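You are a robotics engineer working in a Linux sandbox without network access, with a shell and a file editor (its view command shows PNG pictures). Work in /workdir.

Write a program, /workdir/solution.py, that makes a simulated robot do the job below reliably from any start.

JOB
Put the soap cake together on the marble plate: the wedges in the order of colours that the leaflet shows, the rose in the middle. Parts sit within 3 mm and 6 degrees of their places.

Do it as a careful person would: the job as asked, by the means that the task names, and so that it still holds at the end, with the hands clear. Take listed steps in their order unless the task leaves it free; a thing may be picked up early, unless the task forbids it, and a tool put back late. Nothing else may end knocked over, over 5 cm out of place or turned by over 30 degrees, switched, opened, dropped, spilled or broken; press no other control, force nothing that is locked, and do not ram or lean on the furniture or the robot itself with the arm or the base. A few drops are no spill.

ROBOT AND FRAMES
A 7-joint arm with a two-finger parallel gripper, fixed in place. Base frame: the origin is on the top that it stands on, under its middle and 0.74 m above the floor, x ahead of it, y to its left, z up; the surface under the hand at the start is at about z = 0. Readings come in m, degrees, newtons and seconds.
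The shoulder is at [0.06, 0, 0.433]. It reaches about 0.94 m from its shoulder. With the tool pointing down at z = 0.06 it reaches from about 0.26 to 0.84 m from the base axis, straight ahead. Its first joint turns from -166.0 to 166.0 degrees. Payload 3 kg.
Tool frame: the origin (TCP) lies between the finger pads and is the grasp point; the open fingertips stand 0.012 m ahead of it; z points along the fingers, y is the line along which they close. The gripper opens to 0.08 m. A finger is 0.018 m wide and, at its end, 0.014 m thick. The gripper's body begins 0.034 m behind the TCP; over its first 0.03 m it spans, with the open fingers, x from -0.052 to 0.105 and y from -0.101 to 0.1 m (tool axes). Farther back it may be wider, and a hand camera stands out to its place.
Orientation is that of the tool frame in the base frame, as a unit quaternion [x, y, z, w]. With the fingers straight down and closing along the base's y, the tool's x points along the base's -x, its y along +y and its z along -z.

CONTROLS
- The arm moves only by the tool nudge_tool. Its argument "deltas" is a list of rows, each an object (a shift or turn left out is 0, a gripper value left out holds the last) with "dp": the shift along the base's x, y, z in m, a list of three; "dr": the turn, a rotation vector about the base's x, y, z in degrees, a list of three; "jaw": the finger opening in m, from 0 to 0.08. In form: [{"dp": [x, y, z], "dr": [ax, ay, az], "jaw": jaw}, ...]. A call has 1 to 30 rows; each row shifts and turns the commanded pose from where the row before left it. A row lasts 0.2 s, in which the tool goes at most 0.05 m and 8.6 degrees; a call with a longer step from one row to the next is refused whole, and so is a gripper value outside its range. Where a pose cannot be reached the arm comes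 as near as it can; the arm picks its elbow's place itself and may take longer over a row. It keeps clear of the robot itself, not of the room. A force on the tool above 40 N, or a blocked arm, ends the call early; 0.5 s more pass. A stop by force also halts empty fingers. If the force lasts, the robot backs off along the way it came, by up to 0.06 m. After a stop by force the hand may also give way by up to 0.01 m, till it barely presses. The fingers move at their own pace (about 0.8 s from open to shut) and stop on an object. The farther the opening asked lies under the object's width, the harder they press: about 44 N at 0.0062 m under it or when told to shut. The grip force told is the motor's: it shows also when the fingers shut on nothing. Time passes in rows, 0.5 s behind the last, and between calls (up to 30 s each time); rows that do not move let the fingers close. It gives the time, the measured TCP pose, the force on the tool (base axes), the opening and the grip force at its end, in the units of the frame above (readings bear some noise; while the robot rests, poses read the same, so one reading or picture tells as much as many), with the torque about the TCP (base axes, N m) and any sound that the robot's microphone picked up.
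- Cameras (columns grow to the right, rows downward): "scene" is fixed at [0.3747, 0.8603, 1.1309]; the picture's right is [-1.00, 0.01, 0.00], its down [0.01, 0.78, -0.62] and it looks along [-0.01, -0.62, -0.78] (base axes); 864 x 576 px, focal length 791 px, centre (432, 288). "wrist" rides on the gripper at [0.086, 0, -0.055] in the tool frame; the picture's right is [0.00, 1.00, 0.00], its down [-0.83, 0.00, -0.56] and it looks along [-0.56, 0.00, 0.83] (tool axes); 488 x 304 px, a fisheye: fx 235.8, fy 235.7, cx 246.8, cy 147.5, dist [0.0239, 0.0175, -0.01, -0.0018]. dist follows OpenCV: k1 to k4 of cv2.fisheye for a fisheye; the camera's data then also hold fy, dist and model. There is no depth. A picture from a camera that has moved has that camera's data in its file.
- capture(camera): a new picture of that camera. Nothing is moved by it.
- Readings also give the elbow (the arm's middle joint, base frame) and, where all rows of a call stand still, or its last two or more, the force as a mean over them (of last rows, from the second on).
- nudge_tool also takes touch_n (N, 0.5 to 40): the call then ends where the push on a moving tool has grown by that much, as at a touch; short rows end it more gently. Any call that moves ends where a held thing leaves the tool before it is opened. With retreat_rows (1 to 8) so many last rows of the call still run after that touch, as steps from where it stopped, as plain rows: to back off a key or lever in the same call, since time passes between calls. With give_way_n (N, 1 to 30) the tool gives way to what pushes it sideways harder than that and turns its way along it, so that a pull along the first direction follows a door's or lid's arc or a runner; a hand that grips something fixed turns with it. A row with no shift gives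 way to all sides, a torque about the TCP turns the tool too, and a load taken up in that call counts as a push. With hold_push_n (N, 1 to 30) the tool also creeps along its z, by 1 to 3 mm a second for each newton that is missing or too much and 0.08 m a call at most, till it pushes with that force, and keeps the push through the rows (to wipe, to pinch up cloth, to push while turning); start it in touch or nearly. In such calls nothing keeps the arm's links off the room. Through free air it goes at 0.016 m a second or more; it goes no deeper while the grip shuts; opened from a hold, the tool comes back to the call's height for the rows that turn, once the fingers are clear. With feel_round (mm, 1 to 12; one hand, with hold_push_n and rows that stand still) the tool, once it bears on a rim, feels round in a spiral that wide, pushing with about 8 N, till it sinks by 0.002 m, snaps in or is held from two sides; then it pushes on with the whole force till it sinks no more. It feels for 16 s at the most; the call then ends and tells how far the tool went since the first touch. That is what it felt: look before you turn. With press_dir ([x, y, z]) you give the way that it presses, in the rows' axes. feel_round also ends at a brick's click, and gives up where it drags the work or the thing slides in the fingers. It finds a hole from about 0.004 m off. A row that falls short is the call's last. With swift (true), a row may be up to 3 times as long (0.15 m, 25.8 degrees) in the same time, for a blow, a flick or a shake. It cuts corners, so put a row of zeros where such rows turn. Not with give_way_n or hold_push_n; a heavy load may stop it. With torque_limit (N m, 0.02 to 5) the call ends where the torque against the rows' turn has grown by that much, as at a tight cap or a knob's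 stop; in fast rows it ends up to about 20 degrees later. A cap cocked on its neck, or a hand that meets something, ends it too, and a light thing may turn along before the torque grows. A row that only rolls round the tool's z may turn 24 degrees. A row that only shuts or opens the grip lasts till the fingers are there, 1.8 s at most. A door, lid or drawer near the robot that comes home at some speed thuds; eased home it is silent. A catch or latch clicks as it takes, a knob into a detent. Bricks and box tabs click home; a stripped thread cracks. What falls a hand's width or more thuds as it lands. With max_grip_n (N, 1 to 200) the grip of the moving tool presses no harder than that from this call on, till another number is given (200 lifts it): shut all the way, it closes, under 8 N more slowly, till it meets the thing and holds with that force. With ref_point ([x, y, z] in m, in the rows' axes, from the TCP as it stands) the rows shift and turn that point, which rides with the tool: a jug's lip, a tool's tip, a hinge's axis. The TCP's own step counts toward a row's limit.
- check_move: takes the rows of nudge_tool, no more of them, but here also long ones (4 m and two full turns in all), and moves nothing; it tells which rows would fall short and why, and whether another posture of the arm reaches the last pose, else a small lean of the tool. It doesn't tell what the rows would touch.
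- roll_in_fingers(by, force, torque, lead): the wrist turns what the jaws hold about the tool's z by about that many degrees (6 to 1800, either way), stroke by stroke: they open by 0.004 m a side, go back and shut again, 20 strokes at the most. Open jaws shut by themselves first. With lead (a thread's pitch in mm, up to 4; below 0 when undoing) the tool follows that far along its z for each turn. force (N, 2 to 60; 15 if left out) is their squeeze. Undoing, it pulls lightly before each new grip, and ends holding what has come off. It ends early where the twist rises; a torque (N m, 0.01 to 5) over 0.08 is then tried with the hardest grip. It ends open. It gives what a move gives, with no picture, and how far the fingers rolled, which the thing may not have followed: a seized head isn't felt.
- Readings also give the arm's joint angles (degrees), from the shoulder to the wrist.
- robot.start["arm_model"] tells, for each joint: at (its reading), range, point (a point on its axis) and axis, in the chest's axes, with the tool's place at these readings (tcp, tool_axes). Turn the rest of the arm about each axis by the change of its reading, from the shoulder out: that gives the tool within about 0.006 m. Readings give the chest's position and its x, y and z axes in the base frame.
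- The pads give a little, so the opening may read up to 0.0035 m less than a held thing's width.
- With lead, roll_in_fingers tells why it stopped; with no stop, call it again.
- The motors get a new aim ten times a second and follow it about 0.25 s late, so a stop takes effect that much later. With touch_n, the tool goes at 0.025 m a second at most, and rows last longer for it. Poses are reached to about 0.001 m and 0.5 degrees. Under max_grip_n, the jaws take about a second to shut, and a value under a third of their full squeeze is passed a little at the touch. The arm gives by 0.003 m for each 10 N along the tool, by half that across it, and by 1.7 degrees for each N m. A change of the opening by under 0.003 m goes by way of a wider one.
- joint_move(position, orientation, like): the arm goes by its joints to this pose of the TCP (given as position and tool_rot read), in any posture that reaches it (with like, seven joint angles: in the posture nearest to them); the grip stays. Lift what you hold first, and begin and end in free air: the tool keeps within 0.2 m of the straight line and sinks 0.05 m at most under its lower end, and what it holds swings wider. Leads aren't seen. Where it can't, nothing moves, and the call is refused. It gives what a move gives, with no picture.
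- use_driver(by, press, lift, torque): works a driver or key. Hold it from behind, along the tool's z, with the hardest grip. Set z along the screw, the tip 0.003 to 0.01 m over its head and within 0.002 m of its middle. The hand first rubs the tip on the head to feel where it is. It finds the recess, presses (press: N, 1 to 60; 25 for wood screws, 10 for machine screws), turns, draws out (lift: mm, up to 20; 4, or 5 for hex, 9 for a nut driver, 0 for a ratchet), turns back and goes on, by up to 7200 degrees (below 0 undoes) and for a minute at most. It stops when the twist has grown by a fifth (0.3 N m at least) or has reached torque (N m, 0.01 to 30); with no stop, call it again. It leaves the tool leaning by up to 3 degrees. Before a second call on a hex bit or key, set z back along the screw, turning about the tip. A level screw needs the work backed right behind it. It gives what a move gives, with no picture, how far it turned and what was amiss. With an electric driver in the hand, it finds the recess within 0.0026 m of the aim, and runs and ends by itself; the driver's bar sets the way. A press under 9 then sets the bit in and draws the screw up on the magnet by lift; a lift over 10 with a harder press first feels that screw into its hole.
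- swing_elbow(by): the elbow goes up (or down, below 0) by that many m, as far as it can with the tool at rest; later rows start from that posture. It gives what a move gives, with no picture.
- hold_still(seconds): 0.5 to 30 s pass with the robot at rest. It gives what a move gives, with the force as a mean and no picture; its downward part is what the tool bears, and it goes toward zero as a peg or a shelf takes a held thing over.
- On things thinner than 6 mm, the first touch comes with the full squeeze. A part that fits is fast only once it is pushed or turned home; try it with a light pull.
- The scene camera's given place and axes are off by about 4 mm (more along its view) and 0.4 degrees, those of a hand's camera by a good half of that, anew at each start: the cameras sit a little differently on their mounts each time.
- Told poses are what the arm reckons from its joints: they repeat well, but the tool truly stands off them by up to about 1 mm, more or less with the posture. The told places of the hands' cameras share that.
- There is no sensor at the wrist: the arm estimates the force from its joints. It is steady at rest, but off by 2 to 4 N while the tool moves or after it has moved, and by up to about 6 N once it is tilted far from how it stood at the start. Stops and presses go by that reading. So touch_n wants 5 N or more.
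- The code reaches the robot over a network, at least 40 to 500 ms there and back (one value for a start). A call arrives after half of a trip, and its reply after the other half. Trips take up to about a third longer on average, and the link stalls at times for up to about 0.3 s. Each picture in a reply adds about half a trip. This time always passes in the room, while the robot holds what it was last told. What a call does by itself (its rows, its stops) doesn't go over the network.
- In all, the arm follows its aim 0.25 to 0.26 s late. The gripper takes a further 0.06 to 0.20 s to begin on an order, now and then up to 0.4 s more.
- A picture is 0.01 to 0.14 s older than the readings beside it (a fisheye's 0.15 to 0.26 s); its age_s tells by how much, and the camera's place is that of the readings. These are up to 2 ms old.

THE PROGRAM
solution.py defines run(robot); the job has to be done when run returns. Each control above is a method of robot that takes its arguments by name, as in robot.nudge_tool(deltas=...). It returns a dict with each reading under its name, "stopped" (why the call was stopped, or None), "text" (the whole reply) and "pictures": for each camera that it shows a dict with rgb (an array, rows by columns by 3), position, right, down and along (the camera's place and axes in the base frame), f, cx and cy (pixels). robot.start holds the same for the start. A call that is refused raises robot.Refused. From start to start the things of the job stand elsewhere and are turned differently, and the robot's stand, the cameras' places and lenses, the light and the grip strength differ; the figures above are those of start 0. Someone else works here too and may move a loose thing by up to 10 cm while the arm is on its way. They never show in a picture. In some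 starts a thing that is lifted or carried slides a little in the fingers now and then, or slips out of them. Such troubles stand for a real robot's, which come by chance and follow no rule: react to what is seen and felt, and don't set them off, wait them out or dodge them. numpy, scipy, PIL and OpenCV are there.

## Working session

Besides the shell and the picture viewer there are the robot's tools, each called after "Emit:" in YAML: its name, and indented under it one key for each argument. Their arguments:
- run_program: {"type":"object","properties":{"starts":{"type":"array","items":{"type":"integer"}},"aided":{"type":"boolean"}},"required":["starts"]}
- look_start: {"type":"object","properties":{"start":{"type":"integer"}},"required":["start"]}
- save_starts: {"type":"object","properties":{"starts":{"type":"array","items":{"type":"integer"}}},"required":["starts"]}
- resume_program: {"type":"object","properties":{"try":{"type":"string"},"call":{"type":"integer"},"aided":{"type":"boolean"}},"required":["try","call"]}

Start 0 reads:
clock: 0.0
position: [0.4708, -0.1468, 0.3288]
tool_rot: [0.0, 1.0, -0.002, 0.001]
wrist_force: [0.0, 0.0, 0.0]
moment: [0.0, 0.0, 0.0]
finger_gap: 0.08
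grasp_force: 0.0
joint angles: [17.9, -13.0, -38.0, 146.9, -11.7, 43.9, -10.9]
elbow: [0.0681, -0.0511, 0.7559]
chest position: [-0.0, -0.0, 0.433]
chest axes: [[1.0, -0.0002, 0.0], [0.0002, 1.0, 0.0], [0.0, 0.0, 1.0]]
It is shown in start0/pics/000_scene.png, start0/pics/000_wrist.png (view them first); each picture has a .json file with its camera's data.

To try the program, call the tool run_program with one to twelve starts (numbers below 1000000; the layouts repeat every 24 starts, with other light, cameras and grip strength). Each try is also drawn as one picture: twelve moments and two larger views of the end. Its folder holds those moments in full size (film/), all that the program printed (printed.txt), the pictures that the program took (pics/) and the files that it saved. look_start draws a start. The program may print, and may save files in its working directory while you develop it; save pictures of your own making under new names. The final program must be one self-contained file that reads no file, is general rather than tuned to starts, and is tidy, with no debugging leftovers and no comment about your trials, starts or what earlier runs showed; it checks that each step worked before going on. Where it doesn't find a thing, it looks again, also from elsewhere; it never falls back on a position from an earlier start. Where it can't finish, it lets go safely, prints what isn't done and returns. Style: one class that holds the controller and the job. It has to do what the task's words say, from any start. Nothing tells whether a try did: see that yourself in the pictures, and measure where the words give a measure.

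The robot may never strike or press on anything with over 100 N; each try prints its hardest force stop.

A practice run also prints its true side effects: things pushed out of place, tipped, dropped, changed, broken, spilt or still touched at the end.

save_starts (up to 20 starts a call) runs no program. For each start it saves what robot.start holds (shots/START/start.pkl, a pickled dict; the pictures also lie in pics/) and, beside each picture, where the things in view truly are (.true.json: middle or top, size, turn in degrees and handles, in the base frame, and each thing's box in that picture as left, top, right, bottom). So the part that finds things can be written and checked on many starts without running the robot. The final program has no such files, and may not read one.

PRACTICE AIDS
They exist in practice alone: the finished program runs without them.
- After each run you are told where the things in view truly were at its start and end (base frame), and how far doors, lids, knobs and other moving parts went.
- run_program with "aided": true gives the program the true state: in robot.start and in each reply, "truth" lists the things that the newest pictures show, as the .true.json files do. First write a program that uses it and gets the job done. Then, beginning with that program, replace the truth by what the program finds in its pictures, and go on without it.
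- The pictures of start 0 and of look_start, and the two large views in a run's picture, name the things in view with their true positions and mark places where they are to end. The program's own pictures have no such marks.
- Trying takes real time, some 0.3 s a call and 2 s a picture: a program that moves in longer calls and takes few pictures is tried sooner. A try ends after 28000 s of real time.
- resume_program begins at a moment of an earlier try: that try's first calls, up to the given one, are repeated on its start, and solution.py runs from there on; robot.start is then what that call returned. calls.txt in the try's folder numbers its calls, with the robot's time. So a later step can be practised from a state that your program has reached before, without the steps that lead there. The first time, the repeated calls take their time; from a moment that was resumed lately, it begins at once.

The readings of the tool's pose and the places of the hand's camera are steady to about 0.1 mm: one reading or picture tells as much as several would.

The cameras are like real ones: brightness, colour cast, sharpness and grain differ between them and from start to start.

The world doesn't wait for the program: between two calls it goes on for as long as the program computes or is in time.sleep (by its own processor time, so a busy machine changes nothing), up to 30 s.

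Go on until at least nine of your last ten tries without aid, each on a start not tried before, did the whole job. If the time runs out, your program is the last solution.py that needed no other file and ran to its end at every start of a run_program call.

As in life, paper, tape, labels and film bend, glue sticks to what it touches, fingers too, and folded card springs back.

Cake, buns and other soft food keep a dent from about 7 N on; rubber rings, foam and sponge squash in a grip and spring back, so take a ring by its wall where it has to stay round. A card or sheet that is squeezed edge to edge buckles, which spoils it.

View /workdir/start0/pics/000_scene.png

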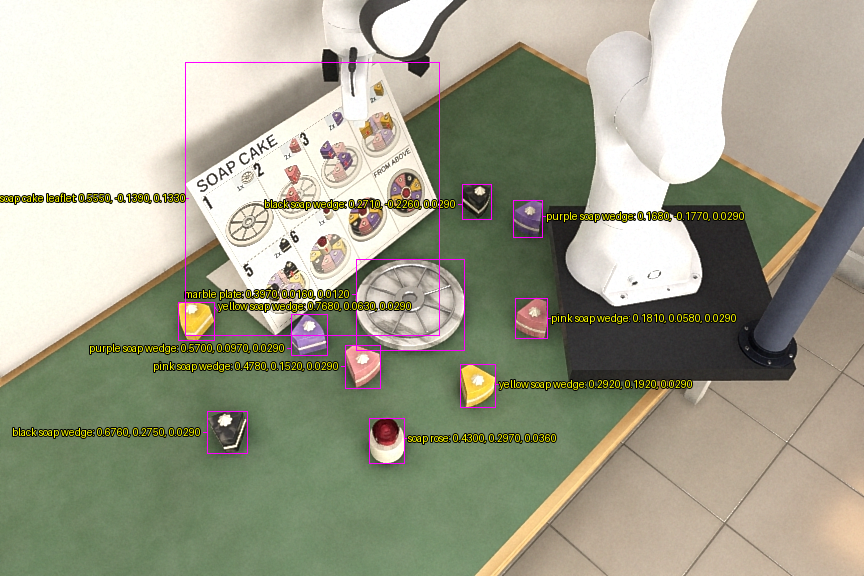

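View /workdir/start0/pics/000_wrist.png

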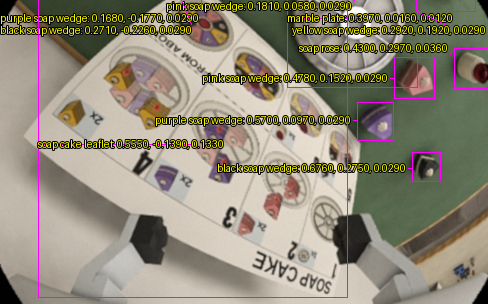

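```bash
cd /workdir; ls -laR . | head -50; cat start0/pics/*.json; nproc; free -g; python3 -c "import cv2, numpy, scipy, sys; print(cv2.__version__, numpy.__version__, scipy.__version__, sys.version)"; pip list 2>/dev/null
```

```text
.:
total 16
drwxr-xr-x  4 agent agent 4096 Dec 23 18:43 .
drwxr-xr-x 22 root  root  4096 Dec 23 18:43 ..
drwxr-xr-x  2 agent agent 4096 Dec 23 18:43 pics
drwxr-xr-x  3 agent agent 4096 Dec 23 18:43 start0

./pics:
total 8
drwxr-xr-x 2 agent agent 4096 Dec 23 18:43 .
drwxr-xr-x 4 agent agent 4096 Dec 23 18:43 ..

./start0:
total 12
drwxr-xr-x 3 agent agent 4096 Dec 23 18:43 .
drwxr-xr-x 4 agent agent 4096 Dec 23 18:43 ..
drwxr-xr-x 2 agent agent 4096 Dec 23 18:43 pics

./start0/pics:
total 984
drwxr-xr-x 2 agent agent   4096 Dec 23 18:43 .
drwxr-xr-x 3 agent agent   4096 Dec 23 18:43 ..
-rw-r--r-- 1 agent agent    198 Jan  1  1970 000_scene.json
-rw-r--r-- 1 agent agent 747142 Jan  1  1970 000_scene.png
-rw-r--r-- 1 agent agent    270 Jan  1  1970 000_wrist.json
-rw-r--r-- 1 agent agent 237760 Jan  1  1970 000_wrist.png
{"position": [0.3747, 0.8603, 1.1309], "right": [-0.9999, 0.0116, 0.0], "down": [0.0091, 0.7837, -0.6211], "along": [-0.0072, -0.6211, -0.7837], "f": 791.3, "cx": 432.0, "cy": 288.0, "age_s": 0.092}{"position": [0.386, -0.1471, 0.3833], "right": [-0.0009, 1.0, -0.0035], "down": [0.8264, 0.0028, 0.563], "along": [0.563, -0.0025, -0.8264], "f": 235.8, "cx": 246.8, "cy": 147.5, "fy": 235.7, "dist": [0.0239, 0.0175, -0.01, -0.0018], "model": "fisheye", "age_s": 0.208}2
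               total        used        free      shared  buff/cache   available
Mem:               3           0           3           0           0           3
Swap:              0           0           0
4.12.0 2.3.5 1.16.1 3.13.15 (main, Aug  5 2026, 12:25:43) [GCC 15.3.0]
```

Emit:
save_starts:
  starts: [0,1,2,3,4,5,6,7,8,9,10,11]

```text
shots/0: start.pkl, pics/000_scene.true.json, pics/000_wrist.true.json
shots/1: start.pkl, pics/000_scene.true.json, pics/000_wrist.true.json
shots/2: start.pkl, pics/000_scene.true.json, pics/000_wrist.true.json
shots/3: start.pkl, pics/000_scene.true.json, pics/000_wrist.true.json
shots/4: start.pkl, pics/000_scene.true.json, pics/000_wrist.true.json
shots/5: start.pkl, pics/000_scene.true.json, pics/000_wrist.true.json
shots/6: start.pkl, pics/000_scene.true.json, pics/000_wrist.true.json
shots/7: start.pkl, pics/000_scene.true.json, pics/000_wrist.true.json
shots/8: start.pkl, pics/000_scene.true.json, pics/000_wrist.true.json
shots/9: start.pkl, pics/000_scene.true.json, pics/000_wrist.true.json
shots/10: start.pkl, pics/000_scene.true.json, pics/000_wrist.true.json
shots/11: start.pkl, pics/000_scene.true.json, pics/000_wrist.true.json
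```

Emit:
look_start:
  start: 1

```text
clock: 0.0
position: [0.4491, -0.1834, 0.3439]
tool_rot: [0.001, 1.0, 0.0, 0.0]
wrist_force: [0.0, 0.0, 0.0]
moment: [0.0, 0.0, 0.0]
finger_gap: 0.0799
grasp_force: 0.1
joint angles: [15.6, -17.0, -41.1, 146.8, -15.2, 47.2, -13.7]
elbow: [0.043, -0.061, 0.7532]
chest position: [0.0, 0.0002, 0.4332]
chest axes: [[1.0, -0.0004, 0.0], [0.0004, 1.0, 0.0], [0.0, 0.0, 1.0]]
pictures: runs/002_start1/pics/000_scene.png, runs/002_start1/pics/000_wrist.png
```

```bash
cd /workdir; ls -R shots/0 runs; cat shots/0/pics/000_scene.true.json; echo; python3 -c "
import pickle
s=pickle.load(open('shots/0/start.pkl','rb'))
for k,v in s.items():
    if k=='pictures':
        for c,p in v.items(): print(c,{a:(b if a!='rgb' else b.shape) for a,b in p.items()})
    else: print(k,v)
"
```

```text
runs:
002_start1

runs/002_start1:
pics

runs/002_start1/pics:
000_scene.json
000_scene.png
000_wrist.json
000_wrist.png

shots/0:
pics
start.pkl

shots/0/pics:
000_scene.json
000_scene.png
000_scene.true.json
000_wrist.json
000_wrist.png
000_wrist.true.json
{"time_s": 0.0, "things": [{"name": "marble plate", "centre": [0.397, 0.016, 0.012], "size": [0.192, 0.192, 0.024], "yaw": -135.0, "tilt": 0, "foot_top_z": [0.0, 0.024], "box": [356, 259, 464, 350]}, {"name": "pink soap wedge", "centre": [0.181, 0.058, 0.029], "size": [0.048, 0.054, 0.058], "yaw": 64.0, "tilt": 0, "foot_top_z": [0.0, 0.058], "box": [515, 298, 547, 338]}, {"name": "purple soap wedge", "centre": [0.57, 0.097, 0.029], "size": [0.048, 0.054, 0.058], "yaw": -139.0, "tilt": 0, "foot_top_z": [0.0, 0.058], "box": [291, 314, 327, 355]}, {"name": "yellow soap wedge", "centre": [0.292, 0.192, 0.029], "size": [0.048, 0.054, 0.058], "yaw": 123.0, "tilt": 0, "foot_top_z": [0.0, 0.058], "box": [460,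 364, 495, 407]}, {"name": "black soap wedge", "centre": [0.676, 0.275, 0.029], "size": [0.048, 0.054, 0.058], "yaw": -78.0, "tilt": 0, "foot_top_z": [0.0, 0.058], "box": [207, 411, 247, 453]}, {"name": "pink soap wedge", "centre": [0.478, 0.152, 0.029], "size": [0.048, 0.054, 0.058], "yaw": 134.0, "tilt": 0, "foot_top_z": [0.0, 0.058], "box": [345, 345, 380, 388]}, {"name": "purple soap wedge", "centre": [0.168, -0.177, 0.029], "size": [0.048, 0.054, 0.058], "yaw": 58.0, "tilt": 0, "foot_top_z": [0.0, 0.058], "box": [513, 200, 542, 237]}, {"name": "yellow soap wedge", "centre": [0.768, 0.063, 0.029], "size": [0.048, 0.054, 0.058], "yaw": -96.0, "tilt": 0, "foot_top_z": [0.0, 0.058], "box": [178, 302, 214, 340]}, {"name": "black soap wedge", "centre": [0.271, -0.226, 0.029], "size": [0.048, 0.054, 0.058], "yaw": 153.0, "tilt": 0, "foot_top_z": [0.0, 0.058], "box": [462, 184, 491, 219]}, {"name": "soap rose", "centre": [0.43, 0.297, 0.036], "size": [0.052, 0.052, 0.072], "yaw": 18.0, "tilt": 0, "foot_top_z": [0.0, 0.072], "box": [369, 418, 404, 463]}, {"name": "soap cake leaflet", "centre": [0.555, -0.139, 0.133], "size": [0.42, 0.193, 0.265], "yaw": -133.0, "tilt": 0, "foot_top_z": [0.0, 0.265], "box": [185, 62, 439, 335]}]}
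stopped None
text clock: 0.0
position: [0.4708, -0.1468, 0.3288]
tool_rot: [0.0, 1.0, -0.002, 0.001]
wrist_force: [0.0, 0.0, 0.0]
moment: [0.0, 0.0, 0.0]
finger_gap: 0.08
grasp_force: 0.0
joint angles: [17.9, -13.0, -38.0, 146.9, -11.7, 43.9, -10.9]
elbow: [0.0681, -0.0511, 0.7559]
chest position: [-0.0, -0.0, 0.433]
chest axes: [[1.0, -0.0002, 0.0], [0.0002, 1.0, 0.0], [0.0, 0.0, 1.0]]
clock 0.0
position [0.4708, -0.1468, 0.3288]
tool_rot [0.0, 1.0, -0.002, 0.001]
wrist_force [0.0, 0.0, 0.0]
moment [0.0, 0.0, 0.0]
finger_gap 0.08
grasp_force 0.0
joint angles [17.9, -13.0, -38.0, 146.9, -11.7, 43.9, -10.9]
elbow [0.0681, -0.0511, 0.7559]
chest position [-0.0, -0.0, 0.433]
chest axes [[1.0, -0.0002, 0.0], [0.0002, 1.0, 0.0], [0.0, 0.0, 1.0]]
scene {'position': array([0.3747, 0.8603, 1.1309]), 'right': array([-0.9999,  0.0116,  0.    ]), 'down': array([ 0.0091,  0.7837, -0.6211]), 'along': array([-0.0072, -0.6211, -0.7837]), 'f': 791.3, 'cx': 432.0, 'cy': 288.0, 'age_s': 0.092, 'rgb': (576, 864, 3)}
wrist {'position': array([ 0.386 , -0.1471,  0.3833]), 'right': array([-9.0e-04,  1.0e+00, -3.5e-03]), 'down': array([0.8264, 0.0028, 0.563 ]), 'along': array([ 0.563 , -0.0025, -0.8264]), 'f': 235.8, 'cx': 246.8, 'cy': 147.5, 'fy': 235.7, 'dist': array([ 0.0239,  0.0175, -0.01  , -0.0018]), 'model': 'fisheye', 'age_s': 0.208, 'rgb': (304, 488, 3)}
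arm_model {'at': [17.9, -12.96, -38.02, 146.86, -11.68, 43.87, -10.94], 'range': [[-164.0, 164.0], [-99.0, 99.0], [-164.0, 164.0], [6.0, 174.0], [-164.0, 164.0], [-33.0, 179.0], [-209.0, 119.0]], 'point': [[0.06, 0.0, 0.0], [0.06, 0.0, 0.0], [-0.0075, -0.0218, 0.308], [0.0684, -0.0507, 0.3226], [0.3841, -0.1294, 0.1025], [0.3841, -0.1294, 0.1025], [0.4707, -0.1464, -0.0043]], 'axis': [[0.0, 0.0, 1.0], [-0.3073, 0.9516, 0.0], [-0.2135, -0.0689, 0.9745], [0.3292, 0.9341, 0.1382], [0.6816, -0.1338, -0.7194], [0.1901, 0.9818, -0.0025], [0.0018, -0.0028, -1.0]], 'slides': [False, False, False, False, False, False, False], 'tcp': [0.4708, -0.1467, -0.1043], 'tool_axes': [[-1.0, 0.0004, -0.0018], [0.0004, 1.0, -0.0028], [0.0018, -0.0028, -1.0]]}
```

View /workdir/runs/002_start1/pics/000_scene.png

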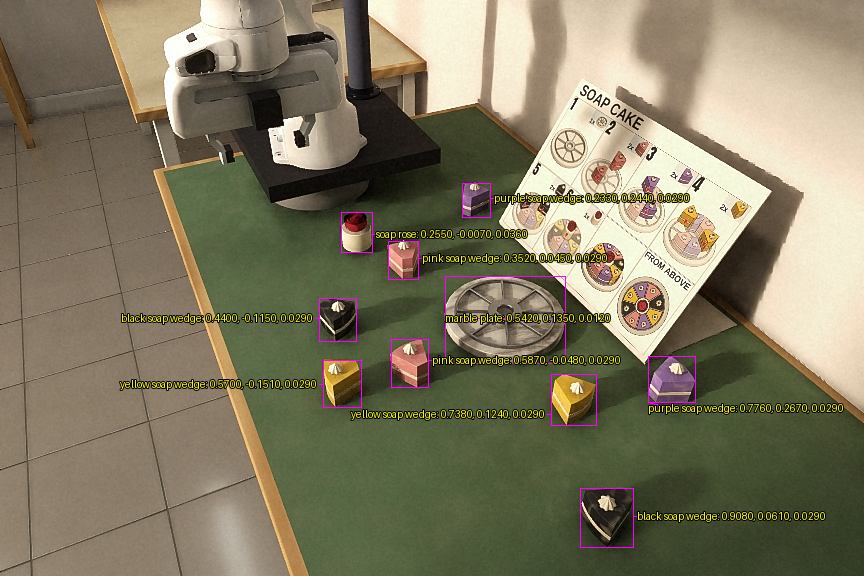

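View /workdir/shots/0/pics/000_scene.png

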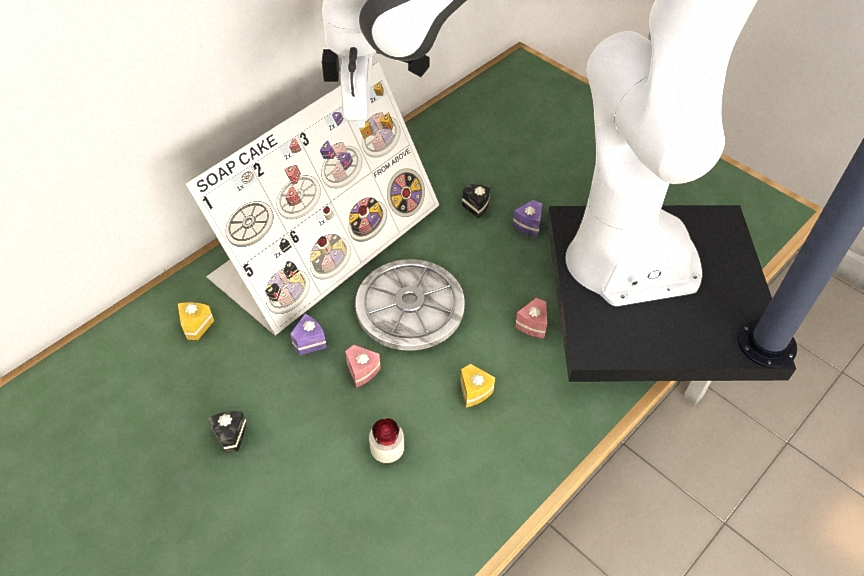

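```bash
cd /workdir; mkdir -p v; cat > mont.py <<'E'
import sys, cv2, numpy as np
def mont(files, cols, out, scale=1.0):
    ims=[cv2.imread(f) if isinstance(f,str) else f for f in files]
    h=max(i.shape[0] for i in ims); w=max(i.shape[1] for i in ims)
    rows=(len(ims)+cols-1)//cols
    M=np.zeros((rows*h,cols*w,3),np.uint8)
    for k,i in enumerate(ims):
        M[k//cols*h:k//cols*h+i.shape[0],k%cols*w:k%cols*w+i.shape[1]]=i
    if scale!=1: M=cv2.resize(M,None,fx=scale,fy=scale,interpolation=cv2.INTER_CUBIC if scale>1 else cv2.INTER_AREA)
    cv2.imwrite(out,M)
if __name__=='__main__':
    mont(sys.argv[4:],int(sys.argv[2]),sys.argv[1],float(sys.argv[3]))
E
python3 mont.py v/a.png 2 1 shots/{2,3,4,5}/pics/000_scene.png; python3 mont.py v/b.png 2 1 shots/{6,7,8,9,10,11}/pics/000_scene.png;  python3 mont.py v/c.png 3 1 shots/{0,1,2,3,4,5,6,7,8,9,10,11}/pics/000_wrist.png
python3 - <<'E'
import json,pickle,numpy as np
for i in range(12):
    t=json.load(open(f'shots/{i}/pics/000_scene.true.json'))
    s=pickle.load(open(f'shots/{i}/start.pkl','rb'))
    c=s['pictures']['scene']
    print(i,s['position'],c['position'],c['along'],c['f'],s['pictures']['wrist']['f'],s['pictures']['wrist']['position'])
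    for x in t['things']:
        print('   ',x['name'],x['centre'],x['size'],x['yaw'],round(np.hypot(*x['centre'][:2]),3))
E
```

```text
0 [0.4708, -0.1468, 0.3288] [0.3747 0.8603 1.1309] [-0.0072 -0.6211 -0.7837] 791.3 235.8 [ 0.386  -0.1471  0.3833]
    marble plate [0.397, 0.016, 0.012] [0.192, 0.192, 0.024] -135.0 0.397
    pink soap wedge [0.181, 0.058, 0.029] [0.048, 0.054, 0.058] 64.0 0.19
    purple soap wedge [0.57, 0.097, 0.029] [0.048, 0.054, 0.058] -139.0 0.578
    yellow soap wedge [0.292, 0.192, 0.029] [0.048, 0.054, 0.058] 123.0 0.349
    black soap wedge [0.676, 0.275, 0.029] [0.048, 0.054, 0.058] -78.0 0.73
    pink soap wedge [0.478, 0.152, 0.029] [0.048, 0.054, 0.058] 134.0 0.502
    purple soap wedge [0.168, -0.177, 0.029] [0.048, 0.054, 0.058] 58.0 0.244
    yellow soap wedge [0.768, 0.063, 0.029] [0.048, 0.054, 0.058] -96.0 0.771
    black soap wedge [0.271, -0.226, 0.029] [0.048, 0.054, 0.058] 153.0 0.353
    soap rose [0.43, 0.297, 0.036] [0.052, 0.052, 0.072] 18.0 0.523
    soap cake leaflet [0.555, -0.139, 0.133] [0.42, 0.193, 0.265] -133.0 0.572
1 [0.4491, -0.1834, 0.3439] [ 1.217  -0.3334  0.7476] [-0.6876  0.3383 -0.6425] 680.6 235.8 [ 0.3626 -0.1831  0.3984]
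    marble plate [0.542, 0.135, 0.012] [0.192, 0.192, 0.024] -4.0 0.559
    pink soap wedge [0.587, -0.048, 0.029] [0.048, 0.054, 0.058] -172.0 0.589
    purple soap wedge [0.233, 0.244, 0.029] [0.048, 0.054, 0.058] 124.0 0.337
    yellow soap wedge [0.57, -0.151, 0.029] [0.048, 0.054, 0.058] -96.0 0.59
    black soap wedge [0.44, -0.115, 0.029] [0.048, 0.054, 0.058] 32.0 0.455
    pink soap wedge [0.352, 0.045, 0.029] [0.048, 0.054, 0.058] 166.0 0.355
    purple soap wedge [0.776, 0.267, 0.029] [0.048, 0.054, 0.058] 88.0 0.821
    yellow soap wedge [0.738, 0.124, 0.029] [0.048, 0.054, 0.058] 16.0 0.748
    black soap wedge [0.908, 0.061, 0.029] [0.048, 0.054, 0.058] -89.0 0.91
    soap rose [0.255, -0.007, 0.036] [0.052, 0.052, 0.072] -126.0 0.255
2 [0.4561, 0.1638, 0.2433] [ 1.0482 -0.0797  0.9198] [-0.529   0.2073 -0.8229] 584.5 235.8 [0.3714 0.1631 0.2982]
    marble plate [0.547, 0.239, 0.012] [0.192, 0.192, 0.024] 14.0 0.597
    pink soap wedge [0.795, 0.205, 0.029] [0.048, 0.054, 0.058] 174.0 0.821
    purple soap wedge [0.246, 0.399, 0.029] [0.048, 0.054, 0.058] -31.0 0.469
    yellow soap wedge [0.718, 0.159, 0.029] [0.048, 0.054, 0.058] 71.0 0.735
    black soap wedge [0.363, 0.31, 0.029] [0.048, 0.054, 0.058] 12.0 0.477
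    pink soap wedge [0.24, 0.125, 0.029] [0.048, 0.054, 0.058] 65.0 0.271
    purple soap wedge [0.657, 0.056, 0.029] [0.048, 0.054, 0.058] -118.0 0.659
    yellow soap wedge [0.444, 0.066, 0.029] [0.048, 0.054, 0.058] -45.0 0.449
    black soap wedge [0.905, 0.155, 0.029] [0.048, 0.054, 0.058] 3.0 0.918
    soap rose [0.292, -0.042, 0.036] [0.052, 0.052, 0.072] -120.0 0.295
    soap cake leaflet [0.533, 0.484, 0.133] [0.42, 0.193, 0.265] 0.0 0.72
3 [0.1945, -0.4517, 0.3084] [1.0175 0.1507 0.7848] [-0.5432 -0.4304 -0.7209] 599.0 235.8 [ 0.108  -0.4513  0.3628]
    marble plate [0.43, -0.303, 0.012] [0.192, 0.192, 0.024] -177.0 0.526
    pink soap wedge [0.252, -0.272, 0.029] [0.048, 0.054, 0.058] 129.0 0.371
    purple soap wedge [0.824, -0.218, 0.029] [0.048, 0.054, 0.058] 88.0 0.852
    yellow soap wedge [0.366, -0.095, 0.029] [0.048, 0.054, 0.058] 121.0 0.378
    black soap wedge [0.717, -0.32, 0.029] [0.048, 0.054, 0.058] -80.0 0.785
    pink soap wedge [0.723, -0.121, 0.029] [0.048, 0.054, 0.058] 61.0 0.733
    purple soap wedge [0.087, -0.235, 0.029] [0.048, 0.054, 0.058] -58.0 0.251
    yellow soap wedge [0.631, -0.255, 0.029] [0.048, 0.054, 0.058] -144.0 0.681
    black soap wedge [0.184, -0.417, 0.029] [0.048, 0.054, 0.058] 2.0 0.456
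    soap rose [0.53, -0.146, 0.036] [0.052, 0.052, 0.072] -8.0 0.55
    soap cake leaflet [0.457, -0.542, 0.133] [0.42, 0.193, 0.265] -180.0 0.709
4 [0.2015, 0.3666, 0.2881] [-0.2741  0.7989  0.8594] [ 0.4538 -0.3161 -0.8331] 634.9 235.8 [0.1149 0.3662 0.3427]
    marble plate [0.247, 0.45, 0.012] [0.192, 0.192, 0.024] -88.0 0.513
    pink soap wedge [0.255, 0.064, 0.029] [0.048, 0.054, 0.058] -85.0 0.263
    purple soap wedge [0.094, 0.707, 0.029] [0.048, 0.054, 0.058] 162.0 0.713
    yellow soap wedge [0.254, 0.156, 0.029] [0.048, 0.054, 0.058] -137.0 0.298
    black soap wedge [0.196, 0.605, 0.029] [0.048, 0.054, 0.058] 71.0 0.636
    pink soap wedge [0.2, 0.759, 0.029] [0.048, 0.054, 0.058] -135.0 0.785
    purple soap wedge [0.287, 0.249, 0.029] [0.048, 0.054, 0.058] 26.0 0.38
    yellow soap wedge [0.092, 0.578, 0.029] [0.048, 0.054, 0.058] -161.0 0.585
    black soap wedge [0.179, 0.284, 0.029] [0.048, 0.054, 0.058] -53.0 0.336
    soap rose [0.365, 0.72, 0.036] [0.052, 0.052, 0.072] -111.0 0.807
    soap cake leaflet [0.527, 0.45, 0.133] [0.42, 0.193, 0.265] -90.0 0.693
5 [0.4336, 0.3544, 0.3341] [1.2053 0.5443 0.7436] [-0.7219 -0.254  -0.6437] 738.4 235.8 [0.3487 0.3539 0.3888]
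    marble plate [0.459, 0.396, 0.012] [0.192, 0.192, 0.024] 43.0 0.606
    pink soap wedge [0.613, 0.656, 0.029] [0.048, 0.054, 0.058] -89.0 0.898
    purple soap wedge [0.369, 0.149, 0.029] [0.048, 0.054, 0.058] -120.0 0.398
    yellow soap wedge [0.632, 0.504, 0.029] [0.048, 0.054, 0.058] -116.0 0.808
    black soap wedge [0.271, 0.039, 0.029] [0.048, 0.054, 0.058] -91.0 0.274
    pink soap wedge [0.263, 0.352, 0.029] [0.048, 0.054, 0.058] -126.0 0.439
    purple soap wedge [0.61, 0.239, 0.029] [0.048, 0.054, 0.058] 162.0 0.655
    yellow soap wedge [0.339, 0.259, 0.029] [0.048, 0.054, 0.058] -176.0 0.427
    black soap wedge [0.727, 0.488, 0.029] [0.048, 0.054, 0.058] -48.0 0.876
    soap rose [0.565, 0.103, 0.036] [0.052, 0.052, 0.072] 131.0 0.574
    soap cake leaflet [0.264, 0.585, 0.133] [0.42, 0.193, 0.265] 45.0 0.642
6 [0.0131, 0.5243, 0.3241] [-0.0984  1.0952  0.7225] [ 0.273  -0.6927 -0.6676] 711.6 235.8 [-0.0724  0.523   0.3786]
    marble plate [0.166, 0.321, 0.012] [0.192, 0.192, 0.024] 129.0 0.361
    pink soap wedge [0.411, 0.428, 0.029] [0.048, 0.054, 0.058] -121.0 0.593
    purple soap wedge [0.175, 0.644, 0.029] [0.048, 0.054, 0.058] 168.0 0.667
    yellow soap wedge [0.403, 0.22, 0.029] [0.048, 0.054, 0.058] -79.0 0.459
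    black soap wedge [0.234, 0.569, 0.029] [0.048, 0.054, 0.058] -96.0 0.615
    pink soap wedge [0.364, 0.605, 0.029] [0.048, 0.054, 0.058] 13.0 0.706
    purple soap wedge [0.102, 0.523, 0.029] [0.048, 0.054, 0.058] -161.0 0.533
    yellow soap wedge [0.311, 0.691, 0.029] [0.048, 0.054, 0.058] -98.0 0.758
    black soap wedge [0.373, 0.068, 0.029] [0.048, 0.054, 0.058] 1.0 0.379
    soap rose [0.16, 0.749, 0.036] [0.052, 0.052, 0.072] -81.0 0.766
7 [0.4718, -0.1134, 0.2921] [1.2453 0.3525 0.611 ] [-0.7531 -0.3072 -0.5818] 772.3 235.8 [ 0.3875 -0.1132  0.3465]
    marble plate [0.571, 0.072, 0.012] [0.192, 0.192, 0.024] 179.0 0.576
    pink soap wedge [0.357, 0.068, 0.029] [0.048, 0.054, 0.058] -42.0 0.363
    purple soap wedge [0.82, 0.135, 0.029] [0.048, 0.054, 0.058] 116.0 0.831
    yellow soap wedge [0.256, 0.015, 0.029] [0.048, 0.054, 0.058] -66.0 0.256
    black soap wedge [0.825, -0.131, 0.029] [0.048, 0.054, 0.058] 140.0 0.835
    pink soap wedge [0.872, -0.027, 0.029] [0.048, 0.054, 0.058] 70.0 0.872
    purple soap wedge [0.421, 0.162, 0.029] [0.048, 0.054, 0.058] -89.0 0.451
    yellow soap wedge [0.73, 0.106, 0.029] [0.048, 0.054, 0.058] -166.0 0.738
    black soap wedge [0.191, 0.229, 0.029] [0.048, 0.054, 0.058] -89.0 0.298
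    soap rose [0.7, 0.241, 0.036] [0.052, 0.052, 0.072] 76.0 0.74
    soap cake leaflet [0.507, -0.174, 0.133] [0.42, 0.193, 0.265] -180.0 0.536
8 [0.4775, -0.0849, 0.3141] [0.7704 0.7908 0.7108] [-0.271  -0.6737 -0.6876] 628.8 235.8 [ 0.3913 -0.0846  0.3692]
    marble plate [0.561, 0.103, 0.012] [0.192, 0.192, 0.024] -135.0 0.57
    pink soap wedge [0.49, -0.038, 0.029] [0.048, 0.054, 0.058] 108.0 0.491
    purple soap wedge [0.632, 0.324, 0.029] [0.048, 0.054, 0.058] -47.0 0.71
    yellow soap wedge [0.37, -0.083, 0.029] [0.048, 0.054, 0.058] -83.0 0.379
    black soap wedge [0.863, 0.165, 0.029] [0.048, 0.054, 0.058] 3.0 0.879
    pink soap wedge [0.726, 0.407, 0.029] [0.048, 0.054, 0.058] 108.0 0.832
    purple soap wedge [0.322, 0.125, 0.029] [0.048, 0.054, 0.058] -2.0 0.345
    yellow soap wedge [0.753, 0.258, 0.029] [0.048, 0.054, 0.058] -176.0 0.796
    black soap wedge [0.24, -0.154, 0.029] [0.048, 0.054, 0.058] -46.0 0.285
    soap rose [0.416, 0.173, 0.036] [0.052, 0.052, 0.072] -94.0 0.451
    soap cake leaflet [0.709, -0.114, 0.133] [0.42, 0.193, 0.265] -135.0 0.718
9 [0.1532, 0.4604, 0.2964] [1.4322 0.4617 0.876 ] [-0.8052 -0.0638 -0.5895] 791.3 235.8 [0.0678 0.4615 0.3509]
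    marble plate [0.351, 0.529, 0.012] [0.192, 0.192, 0.024] 55.0 0.635
    pink soap wedge [0.504, 0.643, 0.029] [0.048, 0.054, 0.058] 155.0 0.817
    purple soap wedge [0.423, 0.232, 0.029] [0.048, 0.054, 0.058] 97.0 0.482
    yellow soap wedge [0.624, 0.649, 0.029] [0.048, 0.054, 0.058] -62.0 0.9
    black soap wedge [0.276, 0.28, 0.029] [0.048, 0.054, 0.058] 129.0 0.393
    pink soap wedge [0.051, 0.511, 0.029] [0.048, 0.054, 0.058] 6.0 0.514
    purple soap wedge [0.496, 0.421, 0.029] [0.048, 0.054, 0.058] 113.0 0.651
    yellow soap wedge [0.153, 0.442, 0.029] [0.048, 0.054, 0.058] 151.0 0.468
    black soap wedge [0.62, 0.424, 0.029] [0.048, 0.054, 0.058] 15.0 0.751
    soap rose [0.083, 0.319, 0.036] [0.052, 0.052, 0.072] -177.0 0.33
    soap cake leaflet [0.214, 0.74, 0.133] [0.42, 0.193, 0.265] 43.0 0.77
10 [0.4849, -0.0042, 0.3166] [ 0.6387 -0.7117  0.8689] [-0.1717  0.6306 -0.7569] 633.4 235.8 [ 0.4003 -0.0038  0.3714]
    marble plate [0.506, -0.04, 0.012] [0.192, 0.192, 0.024] 34.0 0.508
    pink soap wedge [0.719, -0.239, 0.029] [0.048, 0.054, 0.058] -113.0 0.758
    purple soap wedge [0.34, 0.253, 0.029] [0.048, 0.054, 0.058] 107.0 0.424
    yellow soap wedge [0.522, -0.301, 0.029] [0.048, 0.054, 0.058] 1.0 0.603
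    black soap wedge [0.33, 0.025, 0.029] [0.048, 0.054, 0.058] -164.0 0.331
    pink soap wedge [0.217, 0.087, 0.029] [0.048, 0.054, 0.058] -142.0 0.234
    purple soap wedge [0.616, -0.338, 0.029] [0.048, 0.054, 0.058] 75.0 0.703
    yellow soap wedge [0.314, 0.158, 0.029] [0.048, 0.054, 0.058] 160.0 0.352
    black soap wedge [0.793, -0.319, 0.029] [0.048, 0.054, 0.058] -163.0 0.855
    soap rose [0.355, -0.183, 0.036] [0.052, 0.052, 0.072] -178.0 0.399
    soap cake leaflet [0.739, 0.052, 0.133] [0.42, 0.193, 0.265] -47.0 0.741
11 [0.1635, 0.3945, 0.266] [-0.007   1.0341  0.8294] [ 0.2423 -0.5613 -0.7913] 674.3 235.8 [0.077  0.3938 0.3207]
    marble plate [0.336, 0.407, 0.012] [0.192, 0.192, 0.024] -28.0 0.528
    pink soap wedge [0.412, 0.183, 0.029] [0.048, 0.054, 0.058] -139.0 0.451
    purple soap wedge [0.244, 0.693, 0.029] [0.048, 0.054, 0.058] -146.0 0.735
    yellow soap wedge [0.159, 0.323, 0.029] [0.048, 0.054, 0.058] 79.0 0.36
    black soap wedge [0.275, 0.613, 0.029] [0.048, 0.054, 0.058] 84.0 0.672
    pink soap wedge [0.253, 0.821, 0.029] [0.048, 0.054, 0.058] -93.0 0.859
    purple soap wedge [0.255, 0.216, 0.029] [0.048, 0.054, 0.058] 46.0 0.334
    yellow soap wedge [0.154, 0.481, 0.029] [0.048, 0.054, 0.058] 146.0 0.505
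    black soap wedge [0.378, 0.072, 0.029] [0.048, 0.054, 0.058] 62.0 0.385
    soap rose [0.42, 0.619, 0.036] [0.052, 0.052, 0.072] -176.0 0.748
```

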